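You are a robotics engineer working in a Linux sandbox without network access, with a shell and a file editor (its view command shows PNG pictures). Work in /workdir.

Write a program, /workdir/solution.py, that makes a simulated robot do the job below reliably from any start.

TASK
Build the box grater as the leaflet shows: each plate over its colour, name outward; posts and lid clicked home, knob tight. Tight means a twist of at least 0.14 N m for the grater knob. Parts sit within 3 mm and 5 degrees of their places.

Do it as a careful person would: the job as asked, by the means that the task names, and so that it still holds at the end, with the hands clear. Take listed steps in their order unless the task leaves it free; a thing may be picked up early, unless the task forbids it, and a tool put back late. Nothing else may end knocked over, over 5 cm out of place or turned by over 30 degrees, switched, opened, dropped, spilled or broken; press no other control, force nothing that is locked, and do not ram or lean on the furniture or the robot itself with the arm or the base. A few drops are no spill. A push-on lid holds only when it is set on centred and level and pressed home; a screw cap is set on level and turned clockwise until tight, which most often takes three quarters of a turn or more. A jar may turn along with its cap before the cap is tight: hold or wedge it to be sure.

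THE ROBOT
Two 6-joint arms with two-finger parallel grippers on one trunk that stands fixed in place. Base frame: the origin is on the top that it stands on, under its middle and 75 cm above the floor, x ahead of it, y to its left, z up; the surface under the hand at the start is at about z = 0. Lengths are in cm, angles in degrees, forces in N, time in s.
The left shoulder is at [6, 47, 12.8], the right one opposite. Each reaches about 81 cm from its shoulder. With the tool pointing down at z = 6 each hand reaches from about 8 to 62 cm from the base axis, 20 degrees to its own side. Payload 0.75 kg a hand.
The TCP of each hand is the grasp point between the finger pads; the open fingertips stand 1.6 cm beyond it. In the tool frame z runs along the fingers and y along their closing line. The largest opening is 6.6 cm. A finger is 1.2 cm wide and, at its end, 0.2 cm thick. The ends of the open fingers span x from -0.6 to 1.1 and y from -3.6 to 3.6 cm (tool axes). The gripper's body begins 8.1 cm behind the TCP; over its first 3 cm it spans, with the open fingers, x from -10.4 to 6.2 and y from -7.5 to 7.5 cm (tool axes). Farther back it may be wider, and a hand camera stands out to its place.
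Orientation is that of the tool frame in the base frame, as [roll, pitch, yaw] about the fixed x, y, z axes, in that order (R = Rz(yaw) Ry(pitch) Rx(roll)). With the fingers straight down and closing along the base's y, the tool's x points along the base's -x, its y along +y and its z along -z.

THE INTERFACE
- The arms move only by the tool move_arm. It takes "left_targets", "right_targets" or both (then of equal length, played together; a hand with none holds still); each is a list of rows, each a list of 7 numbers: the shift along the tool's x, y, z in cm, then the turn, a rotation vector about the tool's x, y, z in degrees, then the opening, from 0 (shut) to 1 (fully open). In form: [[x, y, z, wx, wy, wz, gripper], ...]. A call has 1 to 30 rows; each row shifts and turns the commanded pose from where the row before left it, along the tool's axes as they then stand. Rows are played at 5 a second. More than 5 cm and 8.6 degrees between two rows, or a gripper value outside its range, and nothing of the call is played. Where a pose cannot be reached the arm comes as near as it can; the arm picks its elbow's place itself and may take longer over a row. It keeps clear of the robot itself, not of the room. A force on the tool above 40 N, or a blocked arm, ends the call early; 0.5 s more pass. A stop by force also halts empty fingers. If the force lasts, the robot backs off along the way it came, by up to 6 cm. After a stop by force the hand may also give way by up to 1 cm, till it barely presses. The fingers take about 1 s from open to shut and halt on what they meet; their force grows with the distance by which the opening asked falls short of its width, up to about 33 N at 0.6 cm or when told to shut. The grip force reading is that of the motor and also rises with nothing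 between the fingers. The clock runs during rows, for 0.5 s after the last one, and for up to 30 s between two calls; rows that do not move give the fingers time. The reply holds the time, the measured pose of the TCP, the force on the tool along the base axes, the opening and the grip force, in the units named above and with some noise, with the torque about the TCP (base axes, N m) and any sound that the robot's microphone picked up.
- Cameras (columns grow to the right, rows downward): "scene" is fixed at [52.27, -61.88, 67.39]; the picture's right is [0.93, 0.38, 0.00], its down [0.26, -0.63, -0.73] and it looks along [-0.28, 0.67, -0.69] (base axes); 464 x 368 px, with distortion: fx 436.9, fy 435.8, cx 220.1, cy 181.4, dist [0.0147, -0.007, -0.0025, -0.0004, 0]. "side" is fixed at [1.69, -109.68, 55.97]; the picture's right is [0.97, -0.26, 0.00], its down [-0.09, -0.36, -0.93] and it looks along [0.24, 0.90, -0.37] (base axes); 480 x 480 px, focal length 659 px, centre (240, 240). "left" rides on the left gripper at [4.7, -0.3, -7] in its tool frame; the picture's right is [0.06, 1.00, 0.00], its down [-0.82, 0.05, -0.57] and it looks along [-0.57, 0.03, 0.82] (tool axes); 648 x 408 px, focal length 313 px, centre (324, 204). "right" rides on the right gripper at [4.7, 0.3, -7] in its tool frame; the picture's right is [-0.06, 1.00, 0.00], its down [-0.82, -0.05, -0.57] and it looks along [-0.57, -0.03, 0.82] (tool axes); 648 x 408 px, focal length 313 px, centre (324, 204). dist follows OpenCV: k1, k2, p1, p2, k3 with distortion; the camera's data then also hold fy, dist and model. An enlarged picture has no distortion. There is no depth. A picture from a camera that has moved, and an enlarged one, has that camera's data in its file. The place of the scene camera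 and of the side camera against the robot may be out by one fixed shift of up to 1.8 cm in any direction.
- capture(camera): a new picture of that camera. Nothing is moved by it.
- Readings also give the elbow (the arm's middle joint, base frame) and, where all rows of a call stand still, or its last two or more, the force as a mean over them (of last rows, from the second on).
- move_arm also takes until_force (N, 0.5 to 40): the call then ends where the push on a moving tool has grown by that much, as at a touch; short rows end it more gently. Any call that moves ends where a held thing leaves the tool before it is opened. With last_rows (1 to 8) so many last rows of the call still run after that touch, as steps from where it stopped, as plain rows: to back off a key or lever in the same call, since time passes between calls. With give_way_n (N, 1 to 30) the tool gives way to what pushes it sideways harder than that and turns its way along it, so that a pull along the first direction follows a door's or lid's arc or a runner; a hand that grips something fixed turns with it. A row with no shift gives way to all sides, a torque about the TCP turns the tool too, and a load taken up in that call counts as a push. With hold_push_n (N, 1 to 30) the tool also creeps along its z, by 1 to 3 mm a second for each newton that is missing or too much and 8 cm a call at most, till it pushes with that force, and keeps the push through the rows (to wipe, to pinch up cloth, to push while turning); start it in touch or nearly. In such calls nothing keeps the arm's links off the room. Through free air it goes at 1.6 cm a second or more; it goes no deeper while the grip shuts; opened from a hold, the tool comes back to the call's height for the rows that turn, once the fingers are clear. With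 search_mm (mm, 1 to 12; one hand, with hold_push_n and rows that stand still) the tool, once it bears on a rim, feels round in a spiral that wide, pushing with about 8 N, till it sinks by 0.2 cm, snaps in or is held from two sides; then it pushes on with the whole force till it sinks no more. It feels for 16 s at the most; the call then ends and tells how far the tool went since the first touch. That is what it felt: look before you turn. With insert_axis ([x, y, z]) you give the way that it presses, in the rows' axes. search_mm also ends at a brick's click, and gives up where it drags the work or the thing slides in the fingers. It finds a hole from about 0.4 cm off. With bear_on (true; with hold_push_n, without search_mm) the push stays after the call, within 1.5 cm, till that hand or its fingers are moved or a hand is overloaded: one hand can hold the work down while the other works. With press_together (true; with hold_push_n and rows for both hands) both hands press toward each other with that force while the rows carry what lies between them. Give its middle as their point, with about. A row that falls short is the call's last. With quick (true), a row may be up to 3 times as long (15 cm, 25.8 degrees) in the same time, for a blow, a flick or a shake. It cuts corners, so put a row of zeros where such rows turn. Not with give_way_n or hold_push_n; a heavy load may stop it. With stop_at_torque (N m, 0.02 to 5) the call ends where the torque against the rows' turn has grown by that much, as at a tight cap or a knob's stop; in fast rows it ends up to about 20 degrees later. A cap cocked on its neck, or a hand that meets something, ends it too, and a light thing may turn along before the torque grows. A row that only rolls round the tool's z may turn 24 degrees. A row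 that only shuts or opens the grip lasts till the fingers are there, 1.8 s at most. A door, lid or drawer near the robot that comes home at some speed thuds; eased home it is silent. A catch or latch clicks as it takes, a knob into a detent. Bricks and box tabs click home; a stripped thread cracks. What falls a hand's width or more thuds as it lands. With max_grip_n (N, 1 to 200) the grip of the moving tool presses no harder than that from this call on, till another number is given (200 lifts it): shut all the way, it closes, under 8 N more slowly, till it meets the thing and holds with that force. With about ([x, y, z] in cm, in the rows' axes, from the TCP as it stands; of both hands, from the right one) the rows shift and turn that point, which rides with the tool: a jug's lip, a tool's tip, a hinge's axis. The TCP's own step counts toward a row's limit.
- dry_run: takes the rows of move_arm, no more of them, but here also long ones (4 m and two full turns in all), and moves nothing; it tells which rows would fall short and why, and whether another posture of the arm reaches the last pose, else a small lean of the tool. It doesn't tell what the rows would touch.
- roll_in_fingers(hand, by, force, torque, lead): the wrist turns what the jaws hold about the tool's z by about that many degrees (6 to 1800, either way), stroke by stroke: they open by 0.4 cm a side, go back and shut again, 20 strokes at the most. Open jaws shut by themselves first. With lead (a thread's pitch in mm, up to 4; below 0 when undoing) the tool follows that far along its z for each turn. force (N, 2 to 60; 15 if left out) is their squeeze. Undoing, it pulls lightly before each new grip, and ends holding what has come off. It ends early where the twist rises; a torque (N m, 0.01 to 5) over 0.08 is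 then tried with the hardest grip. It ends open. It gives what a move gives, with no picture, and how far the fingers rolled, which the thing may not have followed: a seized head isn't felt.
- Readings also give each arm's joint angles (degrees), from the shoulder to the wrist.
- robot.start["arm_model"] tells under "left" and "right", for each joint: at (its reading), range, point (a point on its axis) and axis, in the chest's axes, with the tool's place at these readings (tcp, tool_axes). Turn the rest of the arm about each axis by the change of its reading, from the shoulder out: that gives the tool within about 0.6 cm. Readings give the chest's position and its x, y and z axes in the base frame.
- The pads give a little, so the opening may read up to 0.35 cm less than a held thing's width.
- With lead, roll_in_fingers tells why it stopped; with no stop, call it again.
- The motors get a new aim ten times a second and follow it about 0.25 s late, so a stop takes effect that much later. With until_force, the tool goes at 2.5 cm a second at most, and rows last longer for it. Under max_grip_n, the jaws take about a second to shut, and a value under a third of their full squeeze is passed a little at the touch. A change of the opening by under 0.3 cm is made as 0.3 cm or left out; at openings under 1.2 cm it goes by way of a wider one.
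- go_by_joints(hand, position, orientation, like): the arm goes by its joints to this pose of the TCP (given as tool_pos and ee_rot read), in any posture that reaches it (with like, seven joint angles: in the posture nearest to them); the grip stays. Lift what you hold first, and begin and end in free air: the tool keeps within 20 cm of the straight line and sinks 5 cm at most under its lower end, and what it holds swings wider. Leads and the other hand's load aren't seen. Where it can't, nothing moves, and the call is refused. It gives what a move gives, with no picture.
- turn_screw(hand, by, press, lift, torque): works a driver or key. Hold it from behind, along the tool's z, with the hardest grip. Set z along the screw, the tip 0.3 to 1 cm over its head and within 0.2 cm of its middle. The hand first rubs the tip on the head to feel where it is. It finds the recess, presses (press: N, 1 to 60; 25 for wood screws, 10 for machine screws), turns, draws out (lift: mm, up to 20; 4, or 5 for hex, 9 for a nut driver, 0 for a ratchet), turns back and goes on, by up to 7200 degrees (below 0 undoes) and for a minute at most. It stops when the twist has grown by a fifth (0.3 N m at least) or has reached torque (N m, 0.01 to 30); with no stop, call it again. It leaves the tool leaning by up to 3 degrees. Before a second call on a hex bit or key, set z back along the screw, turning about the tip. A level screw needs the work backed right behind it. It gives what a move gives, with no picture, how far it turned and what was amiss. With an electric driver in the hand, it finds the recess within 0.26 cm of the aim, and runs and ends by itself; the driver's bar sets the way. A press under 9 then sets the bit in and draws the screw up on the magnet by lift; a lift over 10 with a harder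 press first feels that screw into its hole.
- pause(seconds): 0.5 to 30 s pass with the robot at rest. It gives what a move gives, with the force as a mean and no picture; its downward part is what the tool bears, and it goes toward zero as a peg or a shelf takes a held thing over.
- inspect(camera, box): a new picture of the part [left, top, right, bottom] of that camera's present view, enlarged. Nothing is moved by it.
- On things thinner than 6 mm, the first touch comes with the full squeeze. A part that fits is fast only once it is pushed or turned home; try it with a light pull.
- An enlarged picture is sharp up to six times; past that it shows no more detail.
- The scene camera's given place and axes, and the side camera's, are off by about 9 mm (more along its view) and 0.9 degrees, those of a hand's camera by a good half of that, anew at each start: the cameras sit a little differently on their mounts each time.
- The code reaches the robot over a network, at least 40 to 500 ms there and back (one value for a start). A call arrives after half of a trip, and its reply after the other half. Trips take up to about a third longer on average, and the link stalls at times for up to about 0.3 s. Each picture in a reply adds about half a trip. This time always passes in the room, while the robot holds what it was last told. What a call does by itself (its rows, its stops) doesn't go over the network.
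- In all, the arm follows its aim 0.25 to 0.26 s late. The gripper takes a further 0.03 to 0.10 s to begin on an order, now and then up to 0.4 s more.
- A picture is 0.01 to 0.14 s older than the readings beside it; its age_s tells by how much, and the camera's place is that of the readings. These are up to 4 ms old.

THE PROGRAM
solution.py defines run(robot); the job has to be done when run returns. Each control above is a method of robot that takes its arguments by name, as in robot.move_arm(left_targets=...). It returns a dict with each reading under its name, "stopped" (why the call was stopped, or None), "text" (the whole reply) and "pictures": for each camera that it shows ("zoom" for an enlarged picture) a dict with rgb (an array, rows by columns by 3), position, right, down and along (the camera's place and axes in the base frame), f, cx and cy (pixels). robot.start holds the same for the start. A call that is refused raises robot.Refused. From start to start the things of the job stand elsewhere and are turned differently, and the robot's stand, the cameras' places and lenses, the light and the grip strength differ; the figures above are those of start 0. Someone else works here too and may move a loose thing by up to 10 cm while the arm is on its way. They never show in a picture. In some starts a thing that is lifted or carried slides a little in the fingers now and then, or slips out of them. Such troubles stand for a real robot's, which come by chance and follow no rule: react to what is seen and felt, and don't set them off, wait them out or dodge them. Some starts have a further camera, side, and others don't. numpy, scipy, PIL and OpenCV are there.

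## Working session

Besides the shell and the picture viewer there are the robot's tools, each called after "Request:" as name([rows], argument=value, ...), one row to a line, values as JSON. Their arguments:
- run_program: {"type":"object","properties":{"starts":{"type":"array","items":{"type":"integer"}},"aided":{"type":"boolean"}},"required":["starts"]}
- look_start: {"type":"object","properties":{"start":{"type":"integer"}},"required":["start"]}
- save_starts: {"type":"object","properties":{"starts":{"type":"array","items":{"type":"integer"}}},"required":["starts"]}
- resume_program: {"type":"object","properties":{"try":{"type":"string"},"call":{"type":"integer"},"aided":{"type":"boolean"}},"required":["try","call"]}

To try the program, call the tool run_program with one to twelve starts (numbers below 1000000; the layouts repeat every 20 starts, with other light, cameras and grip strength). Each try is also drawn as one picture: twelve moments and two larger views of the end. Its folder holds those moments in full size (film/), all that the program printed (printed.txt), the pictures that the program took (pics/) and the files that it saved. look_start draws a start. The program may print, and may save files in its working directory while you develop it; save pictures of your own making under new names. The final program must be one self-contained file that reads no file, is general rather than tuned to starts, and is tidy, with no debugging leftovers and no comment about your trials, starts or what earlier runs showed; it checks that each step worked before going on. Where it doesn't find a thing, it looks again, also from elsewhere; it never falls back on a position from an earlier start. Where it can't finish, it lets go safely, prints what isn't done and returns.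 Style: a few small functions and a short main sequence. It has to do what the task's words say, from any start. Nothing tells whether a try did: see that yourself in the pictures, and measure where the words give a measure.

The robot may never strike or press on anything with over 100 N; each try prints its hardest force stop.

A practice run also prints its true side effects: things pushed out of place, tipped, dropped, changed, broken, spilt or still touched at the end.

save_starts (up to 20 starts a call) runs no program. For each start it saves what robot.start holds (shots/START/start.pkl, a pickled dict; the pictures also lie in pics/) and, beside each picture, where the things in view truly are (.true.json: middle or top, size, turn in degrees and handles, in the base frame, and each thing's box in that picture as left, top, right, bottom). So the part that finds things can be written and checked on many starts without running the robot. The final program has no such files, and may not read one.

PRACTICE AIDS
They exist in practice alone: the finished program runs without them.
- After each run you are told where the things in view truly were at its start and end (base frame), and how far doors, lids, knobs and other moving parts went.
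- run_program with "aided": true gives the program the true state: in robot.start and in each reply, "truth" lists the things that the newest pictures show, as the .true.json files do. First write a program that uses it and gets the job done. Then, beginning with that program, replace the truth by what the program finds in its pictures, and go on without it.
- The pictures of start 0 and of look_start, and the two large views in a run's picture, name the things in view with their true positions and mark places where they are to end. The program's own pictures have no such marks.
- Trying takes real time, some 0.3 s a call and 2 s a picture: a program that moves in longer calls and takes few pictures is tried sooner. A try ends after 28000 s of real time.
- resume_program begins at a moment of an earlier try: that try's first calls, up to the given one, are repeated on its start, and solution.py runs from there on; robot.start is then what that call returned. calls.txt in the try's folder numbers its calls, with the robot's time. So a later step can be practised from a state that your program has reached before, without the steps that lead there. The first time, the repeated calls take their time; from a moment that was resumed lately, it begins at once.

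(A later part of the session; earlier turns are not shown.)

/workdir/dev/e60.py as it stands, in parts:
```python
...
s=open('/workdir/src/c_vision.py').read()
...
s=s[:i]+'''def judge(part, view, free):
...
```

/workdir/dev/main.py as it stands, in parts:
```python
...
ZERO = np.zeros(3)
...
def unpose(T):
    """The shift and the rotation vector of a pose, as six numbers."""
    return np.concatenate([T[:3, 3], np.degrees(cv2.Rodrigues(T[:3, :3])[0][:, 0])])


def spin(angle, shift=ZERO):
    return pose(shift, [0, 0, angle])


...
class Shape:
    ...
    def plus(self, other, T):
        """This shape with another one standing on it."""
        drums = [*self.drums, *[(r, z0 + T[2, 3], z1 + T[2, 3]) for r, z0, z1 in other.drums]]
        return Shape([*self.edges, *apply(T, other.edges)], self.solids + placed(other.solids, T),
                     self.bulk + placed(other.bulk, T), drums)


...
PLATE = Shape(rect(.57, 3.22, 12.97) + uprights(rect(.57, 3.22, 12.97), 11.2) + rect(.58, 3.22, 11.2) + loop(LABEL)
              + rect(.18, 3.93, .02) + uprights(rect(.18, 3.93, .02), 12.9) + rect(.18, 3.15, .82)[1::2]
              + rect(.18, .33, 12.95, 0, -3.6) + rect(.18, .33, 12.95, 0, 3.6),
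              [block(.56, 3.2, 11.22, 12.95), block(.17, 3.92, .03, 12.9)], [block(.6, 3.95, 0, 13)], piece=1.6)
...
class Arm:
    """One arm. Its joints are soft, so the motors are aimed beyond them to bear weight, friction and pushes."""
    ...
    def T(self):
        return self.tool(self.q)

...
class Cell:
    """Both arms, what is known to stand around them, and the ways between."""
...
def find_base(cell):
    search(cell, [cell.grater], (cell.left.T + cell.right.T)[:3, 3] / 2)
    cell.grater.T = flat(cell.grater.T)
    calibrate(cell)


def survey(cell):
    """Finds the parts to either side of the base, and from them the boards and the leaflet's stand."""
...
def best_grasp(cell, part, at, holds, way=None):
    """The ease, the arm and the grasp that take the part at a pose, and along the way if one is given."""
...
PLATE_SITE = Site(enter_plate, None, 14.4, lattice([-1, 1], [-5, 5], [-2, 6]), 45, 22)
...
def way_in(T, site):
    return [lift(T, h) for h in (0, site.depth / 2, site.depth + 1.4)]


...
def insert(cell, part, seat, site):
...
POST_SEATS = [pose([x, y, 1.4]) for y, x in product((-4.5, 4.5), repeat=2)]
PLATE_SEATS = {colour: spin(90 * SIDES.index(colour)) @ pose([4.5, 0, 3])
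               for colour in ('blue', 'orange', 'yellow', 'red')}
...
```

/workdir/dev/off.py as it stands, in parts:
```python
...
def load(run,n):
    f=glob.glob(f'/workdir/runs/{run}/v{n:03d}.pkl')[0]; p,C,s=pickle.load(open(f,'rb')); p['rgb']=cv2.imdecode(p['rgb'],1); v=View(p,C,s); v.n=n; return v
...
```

```bash
cd /workdir && cat src/b_parts.py src/e_find.py
```

```text
# ---------------------------------------------------------------- the parts

def loop(points):
    return list(zip(points, np.roll(points, -1, 0)))


def rect(hx, hy, z, x=0, y=0):
    return loop([(x - hx, y - hy, z), (x + hx, y - hy, z), (x + hx, y + hy, z), (x - hx, y + hy, z)])


def ring(radius, z, n=16):
    return loop([apply(spin(360 * k / n), [1.013 * radius, 0, z]) for k in range(n)])


def uprights(edges, z):
    return [(a, (a[0], a[1], z)) for a, _ in edges]


def fourfold(edges):
    return [apply(spin(90 * k), edge) for k in range(4) for edge in edges]


class Shape:
    """Edges to look for, solids that hide them, round stretches on the z axis, and solids to keep clear of."""

    def __init__(self, edges, solids, bulk, drums=(), piece=2.0):
        cuts = [np.linspace(a, b, int(np.ceil(norm(b - a) / piece)) + 1) for a, b in np.array(edges, float)]
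        self.edges = np.array([pair for cut in cuts for pair in zip(cut, cut[1:])])
        self.solids, self.bulk, self.drums = solids + [drum(*d) for d in drums], bulk, drums

    def outline(self, eye):
        """The edges, with the flanks that the round stretches show to the eye."""
        far, azimuth = np.hypot(*eye[:2]), np.degrees(np.arctan2(eye[1], eye[0]))
        flanks = [apply(spin(azimuth + side * np.degrees(np.arccos(r / far))), [(r, 0, z), (r, 0, (z0 + z1) / 2)])
                  for r, z0, z1 in self.drums if r < far for side in (-1, 1) for z in (z0, z1)]
        return np.array([*self.edges, *flanks])

    def plus(self, other, T):
        """This shape with another one standing on it."""
        drums = [*self.drums, *[(r, z0 + T[2, 3], z1 + T[2, 3]) for r, z0, z1 in other.drums]]
        return Shape([*self.edges, *apply(T, other.edges)], self.solids + placed(other.solids, T),
                     self.bulk + placed(other.bulk, T), drums)


RIB = [(.9, -.3, 16), (.5, -.3, 16), (.5, .3, 16), (.9, .3, 16), (.9, .9, 16), (.3, .9, 16)]
BASE = Shape(rect(6.6, 6.6, 2.95) + rect(3.02, 3.02, 2.95)
             + fourfold(rect(.94, .94, 2.95, 4.5, 4.5) + [rect(.65, 2.8, 3.02, 5.96)[k] for k in (0, 2, 3)]
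                        + [((6.6, y, 2.9), (6.6, y, .4)) for y in (-2.8, 2.8, 6.58)]),
             [block(6.58, 6.58, 0, 2.95)], [block(6.6, 6.6, 0, 3)])
POST = Shape(fourfold([((.88, .88, 0), (.88, .88, 16)), ((.88, -.88, .04), (.88, .88, .04)), *zip(RIB, RIB[1:])]
                      + [((.9, y, 1.6), (.9, y, 16)) for y in (-.3, .3)] + [((.88, -.88, 1.58), (.88, .88, 1.58))]),
             [block(.5, .5, 0, 16), block(.87, .87, .05, 1.6)]
             + [block(.28, .28, 0, 16, x, y) for x, y in product((-.59, .59), repeat=2)],
             [block(.9, .9, 0, 16)], piece=1.6)
LABEL = [(.59, -2.33, 11.42), (.59, 2.33, 11.42), (.59, 2.33, 12.58), (.59, -2.33, 12.58)]
PLATE = Shape(rect(.57, 3.22, 12.97) + uprights(rect(.57, 3.22, 12.97), 11.2) + rect(.58, 3.22, 11.2) + loop(LABEL)
              + rect(.18, 3.93, .02) + uprights(rect(.18, 3.93, .02), 12.9) + rect(.18, 3.15, .82)[1::2]
              + rect(.18, .33, 12.95, 0, -3.6) + rect(.18, .33, 12.95, 0, 3.6),
              [block(.56, 3.2, 11.22, 12.95), block(.17, 3.92, .03, 12.9)], [block(.6, 3.95, 0, 13)], piece=1.6)
LID = Shape(rect(5.77, 5.77, 1.28) + rect(5.79, 5.79, .02) + uprights(rect(5.78, 5.78, 1.28), 0)
            + ring(1.3, 1.32) + ring(1.3, 2.97) + ring(1.17, 3.1) + ring(.34, 4.3, 8),
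            [block(5.75, 5.75, .03, 1.26)], [block(5.8, 5.8, 0, 1.3), block(1.3, 1.3, 1.3, 4.3)],
            [(1.3, 1.3, 2.95), (.4, 3.1, 4.25)])
KNOB = Shape(ring(.55, 0, 8) + ring(1.4, .02) + ring(1.4, 1.3) + ring(2.39, 1.9) + ring(2.39, 3.3) + ring(1.93, 3.8),
             [drum(1.85, 2, 3.78)], [block(2.4, 2.4, 0, 3.8)], [(1.39, .03, 1.3), (2.4, 1.93, 3.28)])
SHEET = [(0, -21, 0), (0, 21, 0), (15.3, 21, 26.5), (15.3, -21, 26.5)]
LEAFLET = Shape(loop(SHEET), [], [hull([(x + d, y, z) for x, _, z in SHEET for d in (-1.5, 40) for y in (-90, 22)])])
POST_SLOTS = [pose([0, y, .8]) for y in (7.5, 2.5, -2.5, -7.5)]
POST_RACK = Shape(rect(2, 10, 2.8), [block(1.95, 9.95, 0, 2.75)], [])
for slot in POST_SLOTS:
    POST_RACK = POST_RACK.plus(POST, slot)

SIDES = ['blue', 'yellow', 'red', 'orange']     # the base's colours, anticlockwise from its x axis
SQUARE = (0, 90, 180, 270)
Grasp = namedtuple('Grasp', 'T width')


class Part:
    """A thing to find and handle. T is its pose, or None while that is unknown; held, its pose in the hand.

    marks: points on it with their colour; body: points that fill it; turns: its symmetries;
    rests: ways in which it may stand; falls: ways in which it may lie after a fall;
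    grasps: holds that can put it in place; spares: holds that can only pass it on.
    """

    def __init__(self, name, shape, marks, body, rests, falls=(), turns=(0,), grasps=(), spares=(), girth=1.4):
        self.name, self.shape, self.marks, self.turns = name, shape, marks, [spin(a) for a in turns]
        self.rests, self.falls, self.grasps, self.spares = rests, list(falls), list(grasps), list(spares)
        self.balls = np.column_stack([body, np.full(len(body), girth)])
        self.middle, self.T, self.last, self.held, self.tried = np.mean(body, 0), None, None, None, []


def grasps(height, width, azimuths, tilts, short=0, y=0):
    return [Grasp(back(hand([0, y, height], a, t), short), width) for t in tilts for a in azimuths]


def turned(T, azimuths):
    return [spin(a) @ T for a in azimuths]


def lying(middle, height, tilts, step):
    """Poses of a part that has tipped over, with that point of its axis at this height."""
    tipped = [pose([0, 0, height], [0, tilt, 0]) @ pose([0, 0, -middle]) for tilt in tilts]
    return [P for T in tipped for P in turned(T, range(0, 360, step))]


def new_base():
    marks = [(apply(spin(a), lattice([5.6, 6.3], [-2, 0, 2], [3])), colour) for a, colour in zip(SQUARE, SIDES)]
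    marks.append((np.concatenate([apply(spin(a), lattice([4.2], [-3.3, -2, 0, 2], [3])) for a in SQUARE]), 'dark'))
    return Part('base', BASE, marks, lattice([-6, 6], [-6, 6], [0, 3]), turned(pose(), range(0, 360, 6)),
                grasps=[Grasp(spin(a) @ hand([4.8, 0, 3], b, 0), 3.6) for a in SQUARE for b in (90, 270)])


def new_post_rack():
    return Part('post rack', POST_RACK, [(lattice([-1.5, 1.5], [-9, -5, 0, 5, 9], [2.8]), 'grey')],
                lattice([0], [-8, 8], [2, 16]), turned(pose(), range(-30, 31, 3)))


def new_leaflet():
    face = np.array([(.577 * z, y, z) for y in range(-20, 21, 4) for z in (1, 5, 9, 13)])
    return Part('leaflet', LEAFLET, [(face, 'grey')], face, turned(pose(), range(-6, 7, 2)))


def new_post():
    body = lattice([0], [0], range(1, 16, 2))
    return Part('post', POST, [(body, 'any')], body, turned(pose([0, 0, .8]), range(0, 90, 10)),
                lying(8, 1.3, [90], 4) + lying(8, 3.3, [78, 102], 6) + lying(8, 8.5, [17, 35], 10), SQUARE,
                grasps(5.5, 1.8, SQUARE, (55, 50, 60)) + grasps(8.5, 1.8, SQUARE, (40, 25))
                + grasps(5.5, 1.8, SQUARE, (60, 70), .9) + grasps(8.5, 1.8, SQUARE, (60, 70), .9),
                [g for z in (13, 10, 2) for g in grasps(z, 1.8, SQUARE, (90, 70, 110), .8)])


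def new_plate(colour):
    top, flanks = lattice([-.3, .3], [-2.8, -1, 1, 2.8], [12.9]), lattice([0], [-3.5, 3.5], [5, 7, 9, 11])
    pinches = [Grasp(hand([0, y, 11.9], a, 90) @ spin(b) @ pose(turn=[0, lean, 0]) @ pose([0, 0, -1.55]), 2.1)
               for lean in (0, -20, 20, -35, 35) for y in (-2.2, 2.2) for a in (0, 180) for b in (90, 270)]
    rims = [g for z in (2, 6) for a, y in ((90, 3), (270, -3)) for g in grasps(z, .4, [a], [90], y=y)]
    return Part(colour + ' plate', PLATE, [(top, colour), (flanks, colour)],
                lattice([0], [-2.8, 0, 2.8], [1, 3.7, 6.5, 9.2, 12]), turned(pose([0, 0, .8]), range(150, 211, 5)),
                lying(6.5, .8, [90], 6) + lying(6.5, 3.5, [90, 60, 30], 12), [0],
                grasps(12, 1.2, (270, 90), (10, 15, 20, 25, 30, 0)), pinches + grasps(.8, .4, (90, 270), [180]) + rims)


def new_lid():
    spots = [-4.8, -1.6, 1.6, 4.8]
    return Part('lid', LID, [(lattice(spots, spots, [1.3]), 'dark')], lattice(spots, spots, [.7]),
                turned(pose([0, 0, .6]), range(0, 90, 4)), lying(0, 2, [15], 12) + lying(1.3, 2.6, [180, 155], 12),
                SQUARE, grasps(3.05, 2.6, range(0, 360, 15), (45, 35, 25)),
                [Grasp(spin(a) @ hand([5.2, 0, .65], 0, 90) @ spin(b), 1.3) for a in SQUARE for b in (90, 270)])


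def new_knob():
    spots = [-1.3, 0, 1.3]
    return Part('knob', KNOB, [(lattice(spots, spots, [2.6]), 'green')], lattice([0], [0], [1.5, 2.3]),
                [pose([0, 0, .4]), pose([0, 0, 4.2], [180, 0, 0])], lying(2.6, 2.7, [90, 55], 20), range(0, 360, 20),
                grasps(3, 4.7, range(0, 360, 30), (45, 30, 0)),
                grasps(1.9, 4.7, range(0, 360, 30), (180, 160, 140)) + grasps(2.6, 4.7, range(0, 360, 30), [90]), 2.4)


# ---------------------------------------------------------------- finding things

TABLE = lattice([19, 41], [-44, -22, 0, 22, 44], [0])      # spots whose views cover what the arms can reach


def match(cell, part, views, T, spread):
    return fit(part.shape, views, T, doubt(spread, pose(part.middle)), cell.screens(part))


def lose(part, reason):
    part.last, part.T = part.T, None
    raise Trouble(reason)


def twins(cell, part):
    """The solids of the other parts that look the same, loose or built in."""
    loose = [p for p in cell.parts if p.name == part.name and p is not part and p.T is not None]
    built = placed(cell.grater.shape.bulk[1:], cell.grater.T) if part.shape is POST else []
    return built + [s for p in loose for s in placed(p.shape.bulk, p.T)]


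def find(cell, part, view, spot, reach=14, count=6, also=()):
    """The part's pose where the picture shows it around a spot, else None."""
    free = view.unscreened(twins(cell, part))
    poses = [*also, *guesses(part, view, free, part.rests, spot, reach, count)]
    fits = [match(cell, part, [view], T, [.5, .5, .5, 3, 3, 4]) for T in poses]
    score, k = max((f.share * min(1, f.count / 30) * tint(part, view, free, f.T), k) for k, f in enumerate(fits))
    return fits[k].T if score > .25 else None


def confirm(cell, part, view, spread=(.5, .5, .4, 2, 2, 3), share=.65):
    """Takes the part's pose anew from a picture that should show it."""
    seen = match(cell, part, [view], part.T, spread)
    if seen.share < share:
        lose(part, f'the {part.name} is not where it was')
    part.T = seen.T


def free_arm(cell, spot):
    """The nearest empty hand; the other one makes room for it."""
    arm = min((a for a in cell.arms if not a.part), key=lambda a: norm(a.shoulder - spot))
    cell.park(arm.mate)
    return arm


def on_table(part, T):
    return lift(T, max(0, -apply(T, part.shape.edges)[..., 2].min()))


def examine(cell, arm, part, T):
    """Takes a closer look at a part that seems to be at that pose, and a second one where the first leaves doubt."""
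    found = None
    with suppress(Trouble):
        for swing in (45, 130):
            middle, part.T = apply(T, part.middle), T
            view = cell.look(arm, apply(T, part.shape.edges[:, 0]), 180 + swing * arm.sign, 20, 28, part, 25)
            T = find(cell, part, view, middle, 6, 4, [T])
            if T is None:
                break
            if norm(apply(T, part.middle) - middle) < 3.5:
                part.T, named = name_forward(view, T) if part.shape is PLATE else (T, True)
                confirm(cell, part, view, [.2, .2, .2, 1, 1, 1])
                found = on_table(part, part.T)
                if named:
                    break
    part.T = found


def search(cell, parts, middle):
    """Looks for the parts around a spot, then all over the table."""
    for spot in [np.array([*middle[:2], 0]), *sorted(TABLE, key=lambda spot: norm(spot - middle))]:
        missing = [part for part in parts if part.T is None]
        if not missing:
            return
        arm = free_arm(cell, spot)
        with suppress(Trouble):
            view = cell.look(arm, spot + lattice([-9, 9], [-9, 9], [2]), 180 + 30 * arm.sign, 0, 44, margin=300)
            for part in missing:
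                T = find(cell, part, view, spot)
                if T is not None:
                    examine(cell, free_arm(cell, T[:3, 3]), part, T)
    for part in parts:
        if part.T is None:
            raise Trouble(f'the {part.name} is not to be found')


def find_fallen(cell, part, views, T, reach):
    """The pose that best fits both pictures for a part that may lie any way around T, and how well it does."""
    def merit(seen, least=.8):
        buried = np.mean([room(np.array([[*p, 0]]), solids) < -.4 for p in apply(seen.T, part.balls[:, :3])])
        return seen.count * (seen.share - least) + 2 * seen.T[2, 2] - 50 * (buried > .22)

    def promise(seen):
        return merit(seen, .7) * np.sqrt(np.mean([tint(part, *sight, seen.T) for sight in sights]))

    sights = [(view, view.unscreened(twins(cell, part))) for view in views]
    spot, solids = apply(T, part.middle), cell.room[:1] + cell.screens(part)
    stayed = match(cell, part, views, part.last, [.5, .5, .8, 1, 1, 1.5])
    if stayed.share > .88 and promise(stayed) > 9:
        return stayed.T, promise(stayed)
    poses = [P for sight in sights for P in guesses(part, *sight, part.rests + part.falls, spot, reach, 4)]
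    poses += tumbles(part, [judge(part, *sight) for sight in sights], spot, reach, 6)
    best = max((match(cell, part, views, P, [.6, .6, 1, 5, 5, 8]) for P in [T, *poses]), key=promise)
    poses = [best.T @ pose([0, 0, z]) @ P for z in (-2, 0, 2) for P in (pose(), pose(2 * part.middle, [180, 0, 0]))]
    best = max([best] + [match(cell, part, views, P, [.3, .3, 1, 3, 3, 10]) for P in poses], key=merit)
    return best.T, promise(best)


def find_again(cell, part):
    """Looks for a missing part from afar and then from close by, first where it was and then all over the table."""
    for T in [part.last, *map(pose, sorted(TABLE, key=lambda spot: norm(spot - part.last[:3, 3])))]:
        with suppress(Trouble):
            for distance, reach, swings, least in (38, 16, (45, 130), 4), (28, 8, (120, 30), 9):
                spot = apply(T, part.middle)
                arm, points = free_arm(cell, spot), spot + lattice([-5, 5], [-5, 5], [0])
                views = [cell.look(arm, points, 180 + swing * arm.sign, 20, distance, part, 300) for swing in swings]
                T, promise = find_fallen(cell, part, views, T, reach)
                if promise < least:
                    raise Trouble(f'the {part.name} is not there')
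            if part.shape is PLATE:
                T = max((name_forward(view, T) for view in views), key=itemgetter(1))[0]
            part.T = on_table(part, T)
            return
    raise Trouble(f'the {part.name} is not to be found')


def find_base_again(cell):
    base = cell.grater
    examine(cell, free_arm(cell, base.last[:3, 3]), base, base.last)
    search(cell, [base], base.last[:3, 3])
    base.T = flat(base.T)


def find_leaflet(cell):
    """Finds just where the leaflet stands, which leaves the hands more room; whether it was seen."""
    leaflet, spot = cell.leaflet, cell.grater.T[:3, 3] + [20, 0, 0]
    view = cell.look(free_arm(cell, spot), spot + lattice([0, 6], [-20, 20], [8]), 180, 30, 45, margin=300)
    leaflet.T = find(cell, leaflet, view, spot, 22)
    if leaflet.T is not None:
        cell.fixtures = cell.boards + placed(LEAFLET.bulk, flat(leaflet.T))
    return leaflet.T is not None


def calibrate(cell):
    """Both hands look at the base from all sides, which tells how their joints and cameras are really set."""
    base, sights = cell.grater, []
    for arm, views in ((cell.right, [(170, 0), (150, 15), (225, 25), (285, 25), (310, 5), (240, -5)]),
                       (cell.left, [(150, 15), (110, 40), (75, 45), (40, 20), (95, 5)])):
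        cell.park(arm.mate)
        for azimuth, tilt in views:
            view = cell.look(arm, apply(base.T, base.balls[:, :3]), azimuth, tilt, 31, base, 30)
            T = find(cell, base, view, base.T[:3, 3], 5, 2)
            seen = match(cell, base, [view], base.T if T is None else T, [.2, .2, .4, 2, 2, 2])
            if seen.share > .8:
                weight = np.linalg.cholesky(inv(seen.cov + doubt([.03, .03, .03, .06, .06, .06]))).T
                sights.append((cell.arms.index(arm), arm.read, inv(view.C) @ seen.T, weight))

    def misfit(x):
        settings, B = x[3:].reshape(2, 4, 3), spin(x[2], [*x[:2], 0])
        eyes = [cell.arms[k].tool(q + settings[k, :2].ravel()) @ cell.arms[k].given_mount @ pose(*settings[k, 2:])
                for k, q, _, _ in sights]
        return np.concatenate([x[3:] / np.tile([1, .4, .4, 2, 2, 3] + [.4] * 6, 2)]
                              + [weight @ unpose(inv(eye @ T) @ B) for eye, (_, _, T, weight) in zip(eyes, sights)])

    best = least_squares(misfit, np.r_[unpose(base.T)[[0, 1, 5]], np.zeros(24)], loss='soft_l1', f_scale=2)
    if (abs(best.fun[24:]).reshape(-1, 6).max(1) < 8).sum() < 9:
        lose(base, 'the views of the base do not agree')
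    for arm, settings in zip(cell.arms, best.x[3:].reshape(2, 4, 3)):
        arm.zero, arm.mount = settings[:2].ravel(), arm.given_mount @ pose(*settings[2:])
    base.T = spin(best.x[2], [*best.x[:2], 0])


def find_base(cell):
    search(cell, [cell.grater], (cell.left.T + cell.right.T)[:3, 3] / 2)
    cell.grater.T = flat(cell.grater.T)
    calibrate(cell)


def survey(cell):
    """Finds the parts to either side of the base, and from them the boards and the leaflet's stand."""
    middle = cell.grater.T[:3, 3]
    rack, lid, knob = new_post_rack(), new_lid(), new_knob()
    plates = {colour: new_plate(colour) for colour in SIDES}
    cell.parts, cell.boards = [cell.grater, rack, lid, knob, *plates.values()], []
    search(cell, [rack, lid], middle + [2, 22, 0])
    search(cell, [knob], middle + [2, 34, 0])
    cell.boards = [block(40, 20, 0, 2.8, middle[0], middle[1] - 28)]      # the plates' feet are hidden in their rack
    search(cell, plates.values(), middle + [2, -18, 0])
    row = flat(plates['blue'].T)
    row[:2, 3] = np.mean([plate.T[:2, 3] for plate in plates.values()], 0)
    cell.boards = (placed([block(11.5, 5, 0, 2.8), block(13, 12, 0, .8, 0, 4)], row)
                   + placed([block(2, 10, 0, 2.8), block(13, 12, 0, .8, -8.5)], flat(rack.T)))
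    cell.fixtures = cell.boards + [np.vstack([block(30, 60, 0, 27, 70), [-.81, 0, .59, .81 * (rack.T[0, 3] + 5.5)]])]
    posts = [new_post() for _ in POST_SLOTS]
    for post, slot in zip(posts, POST_SLOTS):
        post.T = flat(rack.T) @ slot
    cell.parts[1:2] = posts
    return posts, plates, lid, knob
```

```bash
cd /workdir && cat > dev/mont.py <<'E'
import sys,glob
from PIL import Image, ImageDraw
run=glob.glob('/workdir/runs/'+sys.argv[1])[0]
files=[f for p in sys.argv[2:] for f in sorted(glob.glob(f'{run}/{p}'))]
W,H=486,306; C=3
im=Image.new('RGB',(W*C,H*((len(files)+C-1)//C)))
for k,f in enumerate(files):
    p=Image.open(f).convert('RGB').resize((W,H)); ImageDraw.Draw(p).text((4,4),f.split('/')[-1],fill=(255,255,0)); im.paste(p,(k%C*W,k//C*H))
im.save('/tmp/m.png'); print(len(files))
E
python3 dev/mont.py 070_start345 'o034_*' 'o035_held*' 'o036_held*' 'o039_held*' 'o040_held*' 'o045_held*' 'o046_held*' 'o054_*' 'o059_*'
```

```text
9
```

View /tmp/m.png

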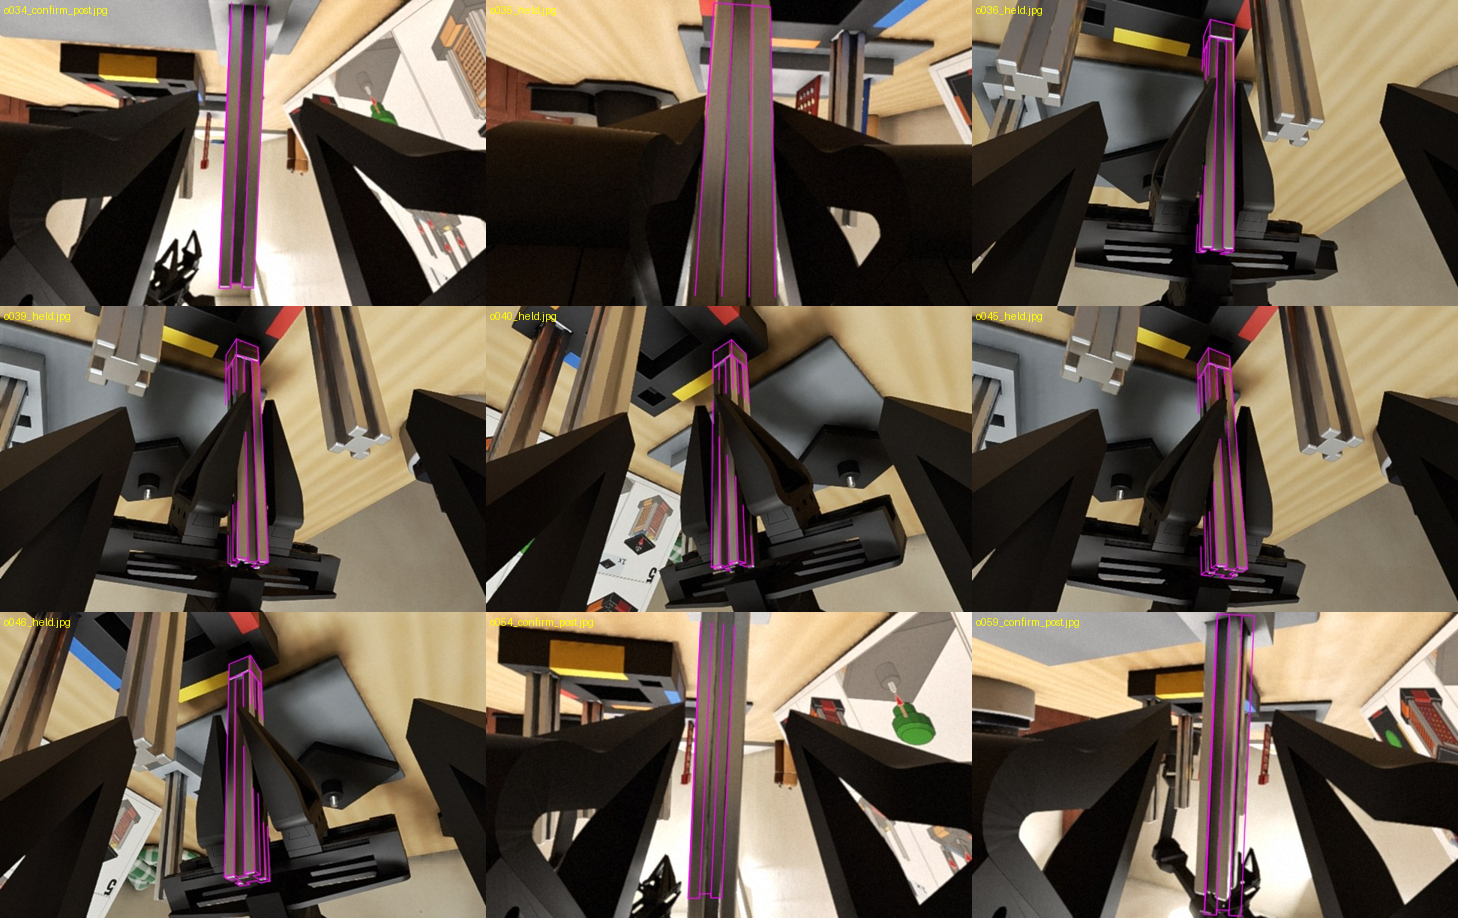

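```bash
cd /workdir && cat dev/off.py; cat dev/ed.py; cat src/c_vision.py; ls shots | head -30
```

```text
import sys; sys.path.insert(0,'/workdir/dev')
from main import *
import pickle,glob
np.set_printoptions(precision=2, suppress=True, linewidth=200)
def load(run,n):
    f=glob.glob(f'/workdir/runs/{run}/v{n:03d}.pkl')[0]; p,C,s=pickle.load(open(f,'rb')); p['rgb']=cv2.imdecode(p['rgb'],1); v=View(p,C,s); v.n=n; return v
def overlay(v, shape, T, others=(), im=None, col=(255,0,255)):
    im = np.ascontiguousarray(v.rgb[..., ::-1]) if im is None else im; E = visible(shape, v, T, others)
    for a, b in (v.pixel(apply(T, E)) * 16 if len(E) else []):
        cv2.line(im, tuple(a.astype(int)), tuple(b.astype(int)), col, 1, cv2.LINE_AA, 4)
    return im
def sheet(ims,cols=2,out='/workdir/dev/m1.png',scale=1):
    ims=[cv2.resize(i,(int(648*scale),int(408*scale)),interpolation=cv2.INTER_AREA) for i in ims]; ims+=[0*ims[0]]*(-len(ims)%cols)
    cv2.imwrite(out,np.vstack([np.hstack(ims[k:k+cols]) for k in range(0,len(ims),cols)]))
if __name__=='__main__':
    ims=[]
    for a in sys.argv[2:]:
        if ':' in a: run,a=a.split(':')
        o=sorted(glob.glob(f'/workdir/runs/{run}/o{int(a.rstrip("r")):03d}*.jpg')) if not a.endswith('r') else []
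        ims+=[cv2.imread(f) for f in o] or [np.ascontiguousarray(load(run,int(a.rstrip('r'))).rgb[...,::-1])]
    c=int(sys.argv[1]); sheet(ims,c,scale=min(1,2.4/c))
import types,time
_m=sys.modules['sol']=types.ModuleType('sol')
for _c in (Arm, Cell, Part, Shape, Grasp, Fit): setattr(_m,_c.__name__,_c)
def state(run,st):
    c=Cell.__new__(Cell); c.__dict__,res,n=pickle.load(open(glob.glob(f'/workdir/runs/{run}/s{st:02d}.pkl')[0],'rb'))
    for p in c.parts[1:]:
        new = new_plate(p.name.split()[0]) if 'plate' in p.name else new_post() if p.name == 'post' else new_lid() if p.name == 'lid' else new_knob()
        p.__dict__ = dict(new.__dict__, T=p.T, last=p.last, held=p.held)
    return c,res
def sub(f,*pairs):
    import glob
    p=glob.glob(f'/workdir/src/{f}_*.py')[0] if len(f)==1 else f; s=open(p).read()
    for a,b in zip(pairs[::2],pairs[1::2]):
        assert s.count(a)==1,(s.count(a),a); s=s.replace(a,b)
    open(p,'w').write(s)
def func(f,name,text):
    "replaces a top-level function or a method"
    import glob,re
    p=glob.glob(f'/workdir/src/{f}_*.py')[0]; L=open(p).read().split('\n')
    i=[k for k,l in enumerate(L) if re.match(r'\s*(def|class) '+name+r'\b',l)]; assert len(i)==1,(name,i); i=i[0]; ind=len(L[i])-len(L[i].lstrip()); j=i+1
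    while j<len(L) and (not L[j].strip() or len(L[j])-len(L[j].lstrip())>ind): j+=1
    while not L[j-1].strip(): j-=1
    if text: L[i:j]=text.strip('\n').split('\n')
    else: L[i:j+(2 if ind==0 else 1)]=[]
    open(p,'w').write('\n'.join(L))
# ---------------------------------------------------------------- vision

# For each colour: its hue, the hue's shift in glare, its width, and the least saturation.
HUES = {'blue': (216, -6, 20, .45), 'yellow': (39, 15, 10, .57), 'red': (358, 3, 13, .45),
        'orange': (20, 15, 10, .62), 'green': (112, 0, 35, .15)}
Fit = namedtuple('Fit', 'T cov share count')


class View:
    """A picture with its camera's pose C and the solids of the hands that may be in it."""

    def __init__(self, picture, C, screens):
        self.rgb, self.f, self.C, self.screens = picture['rgb'], picture['f'], C, screens
        self.centre = np.array([picture['cx'], picture['cy']]) - .5
        self.size = np.array(self.rgb.shape[1::-1])
        self.even = np.sqrt(self.rgb.astype(np.float32) + 4)
        soft = cv2.GaussianBlur(self.rgb.astype(np.float32) / 255, (0, 0), 1)
        self.hsv = np.moveaxis(cv2.cvtColor(soft, cv2.COLOR_RGB2HSV), -1, 0)

    def pixel(self, points):
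        x = (points - self.C[:3, 3]) @ self.C[:3, :3]
        return x[..., :2] / np.maximum(x[..., 2:], .5) * self.f + self.centre

    def inside(self, u):
        return ((u > 2) & (u < self.size - 3)).all(-1)

    def read(self, layer, u, *depth):
        column, row = np.moveaxis(np.rint(u).clip(0, self.size - 1).astype(int), -1, 0)
        return layer[(row, column, *depth)] * self.inside(u)

    def colour(self, name):
        """For each pixel, from 0 to 1, how well it has that colour."""
        H, S, V = self.hsv
        if name == 'any':
            return np.full_like(V, .5)
        if name == 'dark':
            return np.clip(1.8 - 3 * V, 0, 1)
        if name == 'grey':
            return np.clip(2 - 5 * S, 0, 1) * np.clip(6 * V - .3, 0, 1)
        (hue, shift, width, least), glare = HUES[name], np.clip(5 * V / V.max() - 3.7, 0, 1)
        return (np.exp(-(((H - hue - shift * glare + 180) % 360 - 180) / width) ** 4)
                * np.clip((S + .15 * glare - least) * 8 + .5, 0, 1) * np.clip(6.4 * V - .5, 0, 1))

    def lines(self):
        """For six directions, how much better than its surroundings each pixel lies on such an edge."""
        dy, dx = np.gradient(cv2.GaussianBlur(self.even, (0, 0), 1), axis=(0, 1))
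        across = np.stack([norm(dy * np.cos(a) - dx * np.sin(a), axis=2) for a in np.arange(6) * np.pi / 6], -1)
        edge = np.maximum(across - np.roll(across, 3, 2), 0).astype(np.float32) ** 2
        near = cv2.GaussianBlur(cv2.dilate(edge / (edge + .06), np.ones((3, 3))), (0, 0), 1.2)
        return near - .6 * cv2.GaussianBlur(near, (0, 0), 12)

    def unscreened(self, others):
        """For each pixel, whether it shows none of the hands and none of the other solids."""
        u = lattice(range(4, self.size[0], 8), range(4, self.size[1], 8), [0])[:, :2]
        rays = apply(self.C, 80 * np.column_stack([(u - self.centre) / self.f, np.ones(len(u))]))
        free = ~hidden(rays, self.C[:3, 3], self.screens + others).reshape(-1, len(range(4, self.size[1], 8))).T
        return cv2.resize(free.astype(np.float32), tuple(self.size.tolist()))


def visible(shape, view, T, others=()):
    """The shape's pieces of edge that the view shows."""
    eye = apply(inv(T), view.C[:3, 3])
    edges = shape.outline(eye)
    u = view.pixel(apply(T, edges))
    edges = edges[view.inside(u).all(1) & (norm(u[:, 1] - u[:, 0], axis=1) > 3)]
    for f in (.15, .85):
        points = edges[:, 0] * f + edges[:, 1] * (1 - f)
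        screened = hidden(apply(T, points), view.C[:3, 3], [*others, *view.screens])
        edges = edges[~screened & ~hidden(points, eye, shape.solids)]
    return edges


def trace(shape, view, T, cov, others, keep=6):
    """For each visible piece of edge: how a motion shifts it, and offsets, strengths and noise of edges near it."""
    edges = visible(shape, view, T, others)
    if not len(edges):
        return np.zeros((0, 6)), np.zeros((0, keep)), np.zeros((0, keep)), np.zeros(0)
    middle = edges.mean(1)
    ray = middle - apply(inv(T), view.C[:3, 3])
    normal = np.cross(edges[:, 1] - edges[:, 0], ray)
    normal /= norm(normal, axis=1, keepdims=True)
    J, pixel = np.column_stack([normal, np.radians(np.cross(middle, normal))]), norm(ray, axis=1) / view.f
    reach = 3 * np.sqrt((J @ cov * J).sum(1)) + .08 + 2 * pixel
    step = max(.7 * pixel.mean(), reach.max() / 60)
    offsets = np.arange(-reach.max() - 4 * step, reach.max() + 4 * step, step)
    along = np.linspace(edges[:, 0], edges[:, 1], 11, axis=1)[:, 1:-1]
    u = view.pixel(apply(T, along[:, :, None] + offsets[:, None] * normal[:, None, None])).astype(np.float32)
    blur = max(.8, .8 * step / pixel.mean(), .015 / pixel.mean())
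    strip = cv2.remap(cv2.GaussianBlur(view.even, (0, 0), blur), u.reshape(-1, len(offsets), 2), None,
                      cv2.INTER_LINEAR, borderMode=cv2.BORDER_REPLICATE).reshape(len(edges), 9, -1, 3).mean(1)
    slope = norm(strip[:, 2:] - strip[:, :-2], axis=2) * blur * pixel.mean() / step
    a, b, c, offsets = slope[:, :-2], slope[:, 1:-1], slope[:, 2:], offsets[2:-2]
    strength = b ** 2 / (b ** 2 + .09) * np.sqrt(b / (b + .6)) * ((b > a) & (b >= c) & (abs(offsets) < reach[:, None]))
    peak = offsets + step * np.clip(.5 * (a - c) / np.minimum(a - 2 * b + c, -1e-6), -1, 1)
    best = np.argsort(-strength, 1)[:, :keep]
    return J, np.take_along_axis(peak, best, 1), np.take_along_axis(strength, best, 1), np.maximum(.03, .7 * pixel)


def fit(shape, views, T, cov, others=(), scales=(1, .25, .06, 0)):
    """The pose near T at which the shape's edges lie on those of the views, and the share of them that do."""
    rng, x, weight = np.random.default_rng(0), np.zeros(6), inv(cov)
    for scale in scales:
        here, search = T @ pose(x[:3], x[3:]), cov * scale ** 2
        J, peak, strength, noise = map(np.concatenate, zip(*[trace(shape, v, here, search, others) for v in views]))
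        if len(J) < 8:
            return Fit(T, cov, 0, len(J))
        spread = np.sqrt((J @ search * J).sum(1))

        def agree(moves, width):
            return strength * np.exp(-.5 * ((peak - (moves @ J.T)[..., None]) / width[:, None]) ** 2)

        def score(moves, width):
            return agree(moves, width).max(2).sum(1) - .25 * ((moves + x) @ weight * (moves + x)).sum(1)

        moves = np.vstack([np.zeros(6), rng.multivariate_normal(np.zeros(6), 1.3 * search, int(4000 * scale))])
        moves = moves[np.r_[0, np.argsort(-score(moves, np.hypot(noise, .15 * spread)))[:60]]]
        for blur in (.2, .15, .1, .07, .05, .03, .02, .01, 0, 0):
            width = np.hypot(noise, blur * spread)
            pull = agree(moves, 1.5 * width) ** 2
            pull /= (pull.sum(2, keepdims=True) + .02) * 2 * width[:, None] ** 2
            covs = inv((pull.sum(2)[:, None] * J.T) @ J + weight)
            moves = np.einsum('mjk,mk->mj', covs, (pull * peak).sum(2) @ J - weight @ x)
        best = score(moves, np.hypot(1.5 * noise, .05 * spread)).argmax()
        x = unpose(pose(x[:3], x[3:]) @ pose(moves[best, :3], moves[best, 3:]))
    share = (agree(moves[best], 1.5 * noise).max(1) > .2).mean()
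    return Fit(T @ pose(x[:3], x[3:]), covs[best], share, len(J))


def tint(part, view, free, T):
    """How well the free pixels have the part's colours where the pose puts them."""
    return np.mean([view.read(view.colour(name) * free, view.pixel(apply(T, points))).mean()
                    for points, name in part.marks])


def name_forward(view, T):
    """A plate's pose, turned so that its x axis leaves the face with the pale name label, and whether that is seen."""
    side = np.sign(apply(inv(T), view.C[:3, 3])[0])
    patches = [lattice([.6 * side], ys, [11.6, 12, 12.4]) for ys in (np.arange(-2, 2.1, .2), [-2.9, -2.7, 2.7, 2.9])]
    label, beside = (np.median(view.read(view.hsv[1], view.pixel(apply(T, patch)))) for patch in patches)
    named = label < .75 * beside
    return T @ spin(0 if named == (side > 0) else 180), named


def judge(part, view, free):
    """A function that scores many turns and shifts of the part at once, by its colours and some of the edges."""
    lines = view.lines() * free[..., None]
    layers = [(cv2.GaussianBlur(view.colour(name), (0, 0), 1.5) * free, points) for points, name in part.marks]

    def score(edges, count, R, shifts):
        def pixel(points):
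            return view.pixel(points @ R.swapaxes(-1, -2) + shifts[:, None])

        a, b = map(pixel, edges[np.linspace(0, len(edges) - 1, count).astype(int)].swapaxes(0, 1))
        direction = np.rint(np.arctan2(*(b - a).T[::-1]).T * 6 / np.pi).astype(int) % 6
        colours = [view.read(layer, pixel(points)).mean(1) for layer, points in layers]
        return 2 * view.read(lines, (a + b) / 2, direction).mean(1) + np.mean(colours, 0)
    return score


def distinct(part, poses, count):
    """The first poses that differ from each other."""
    probes, found = np.vstack([ZERO, 2 * part.middle]), []
    for T in poses:
        if len(found) < count and all(norm(apply(T, probes) - apply(other, probes)) > 2 for other in found):
            found.append(T)
    return found


def guesses(part, view, free, rests, spot, reach, count):
    """The likeliest poses of a part that rests in one of these ways around a spot."""
    shifts = lattice(*[np.arange(-reach, reach + .1, .5)] * 2, [0]) + [*spot[:2], 0]
    shifts[:, 0] = shifts[:, 0].clip(3, 56)
    score, scores = judge(part, view, free), []
    for rest in rests:
        eye = apply(inv(rest), view.C[:3, 3] - shifts.mean(0))
        edges = part.shape.outline(eye)
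        edges = edges[~hidden(edges.mean(1), eye, part.shape.solids)]
        scores.append(score(edges, 60, rest[:3, :3], shifts + rest[:3, 3]))
    best = zip(*np.unravel_index(np.argsort(-np.array(scores), None)[:3000], np.shape(scores)))
    return distinct(part, (pose(shifts[n]) @ rests[k] for k, n in best), count)


def tumbles(part, judges, spot, reach, count, draws=60000):
    """The likeliest poses of a part that may lean any way: many are drawn, and the best are varied again and again."""
    rng, edges = np.random.default_rng(0), part.shape.edges
    R = Rotation.random(draws, rng).as_matrix()
    heights = rng.uniform(0, 3.3, draws) - (R[:, 2] @ (edges[::4, 0] - part.middle).T).min(1)
    middles = np.c_[spot[:2] + rng.uniform(-reach, reach, (draws, 2)), heights]
    for size in (1, .7, .5, .3, .2, .1, 0):
        best = np.argsort(-sum(score(edges, 36, R, middles - R @ part.middle) for score in judges))[:1500]
        kinds = np.rint(np.c_[middles[best], R[best] @ part.middle] / 1.5)
        best = np.repeat(best[np.sort(np.unique(kinds, axis=0, return_index=True)[1])][:200], 25)
        change = rng.normal(0, size, (len(best), 6)) * (np.arange(len(best)) % 25 > 0)[:, None]
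        R = Rotation.from_rotvec(.15 * change[:, 3:]).as_matrix() @ R[best]
        middles = middles[best] + .8 * change[:, :3]
    turns = Rotation.from_matrix(R[::25]).as_rotvec(degrees=True)
    return distinct(part, (pose(m, turn) @ pose(-part.middle) for m, turn in zip(middles[::25], turns)), count)
0
1
10
11
12
13
14
15
16
17
18
19
2
3
4
5
6
7
8
9
```

```bash
cd /workdir && cat > dev/replay.py <<'E'
"Replays the survey of a clean run from its recorded pictures."
import sys; sys.path.insert(0,'/workdir/dev')
import main as M
from off import *
import json,os
def cell_for(run):
    d=glob.glob(f'/workdir/runs/{run}')[0]; st=pickle.load(open(f'/workdir/shots/{int(d.split("start")[1])%20}/start.pkl','rb'))
    if os.path.exists(f'/workdir/shots/{d.split("start")[1]}'): st=pickle.load(open(f'/workdir/shots/{d.split("start")[1]}/start.pkl','rb'))
    files=[f for f in sorted(glob.glob(d+'/pics/*.png')) if not os.path.basename(f).startswith('000')]
    class R:
        start=st
        class Refused(Exception): pass
        def pic(s):
            f=files.pop(0); p=json.load(open(f[:-3]+'json')); p['rgb']=cv2.imread(f)[...,::-1].copy(); s.last=f; return p
        def capture(s,camera): return {'pictures':{camera:s.pic()}}
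        def inspect(s,camera,box): return {'pictures':{'zoom':s.pic()}}
    def follow(self,path,forces=None,tip=ZERO): self.read=path[-1]-self.zero
    M.Arm.follow=follow
    return M.Cell(R()),files
E
echo ok
```

```text
ok
```

Request:
save_starts(starts=[346])

```text
shots/346: start.pkl, pics/000_scene.true.json, pics/000_right.true.json, pics/000_left.true.json, pics/000_side.true.json
```

```bash
cd /workdir && cat > /tmp/r.py <<'E'
import sys; sys.path.insert(0,'/workdir/dev')
from replay import *
cell,files=cell_for('069_start346')
find_base(cell); print(unpose(cell.grater.T), cell.left.robot.last)
posts,plates,lid,knob=survey(cell); print(cell.left.robot.last)
for p in cell.parts: print(p.name, unpose(p.T))
pickle.dump((cell.grater.T,[(p.name,p.T) for p in cell.parts]),open('/tmp/346.pkl','wb'))
cell.grater.T=spin(unpose(cell.grater.T)[5]-4,[31.3,-7.3,0])
for p,s in zip(posts,POST_SEATS): cell.parts.remove(p); cell.grater.shape=cell.grater.shape.plus(p.shape,s)
cell.parts.remove(plates['blue']); cell.grater.shape=cell.grater.shape.plus(PLATE,PLATE_SEATS['blue'])
p=plates['orange']; way=way_in(cell.grater.T@PLATE_SEATS['orange'],PLATE_SITE)
print(best_grasp(cell,p,p.T,p.grasps,way)[:2], best_grasp(cell,p,p.T,p.grasps+p.spares)[0])
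E
python3 /tmp/r.py; grep -n -A60 "STEP 2 " runs/070_start346/log.txt | grep -E "confirm plate|name" | cut -c1-160
```

```text
[34.21 -5.89  0.    0.    0.    2.  ] /workdir/runs/069_start346/pics/039_zoom.png
/workdir/runs/069_start346/pics/075_zoom.png
base [34.21 -5.89  0.    0.    0.    2.  ]
post [44.07 22.93  0.8   0.    0.    1.04]
post [44.16 17.93  0.8   0.    0.    1.04]
post [44.25 12.94  0.8   0.    0.    1.04]
post [44.34  7.94  0.8   0.    0.    1.04]
lid [30.79 11.1   0.61  0.13 -0.03  1.26]
knob [38.01 26.69  0.85  0.58 -0.28 -0.  ]
blue plate [  44.78  -24.      0.73    5.56    0.74 -178.87]
yellow plate [ 30.18 -24.08   0.22  -3.8   -0.37 -36.87]
red plate [  38.73  -24.04    0.65    4.35    0.58 -178.98]
orange plate [  26.81  -24.24    0.86    5.9     0.86 -178.84]
(np.float64(-0.13241959364002126), <main.Arm object at 0x7fbc13668a50>) -0.15867520272381858
40-[45 101s]   name 1.0 [np.float32(0.12), np.float32(0.61)]
41-[45 101s]   fit confirm plate [20] [ 0.01  0.   -0.    0.03 -0.06  0.02] 0.98 58 at [ 44.83 -23.86   0.68]
44-[47 106s]   name 1.0 [np.float32(0.24), np.float32(0.81)]
45-[47 106s]   fit confirm plate [21] [-0.06 -0.04  0.02 -0.21  0.33  0.08] 0.93 58 at [ 33.08 -23.81   0.74]
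48-[49 111s]   name 1.0 [np.float32(0.17), np.float32(0.83)]
49-[49 111s]   fit confirm plate [22] [ 0.03  0.03  0.02  0.07 -0.05 -0.08] 0.95 58 at [ 38.91 -23.78   0.58]
54-[55 124s]   name 1.0 [np.float32(0.27), np.float32(0.78)]
55-[55 124s]   fit confirm plate [25] [-0.03 -0.03  0.01 -0.19  0.17  0.06] 0.93 59 at [ 26.73 -24.22   0.84]
```

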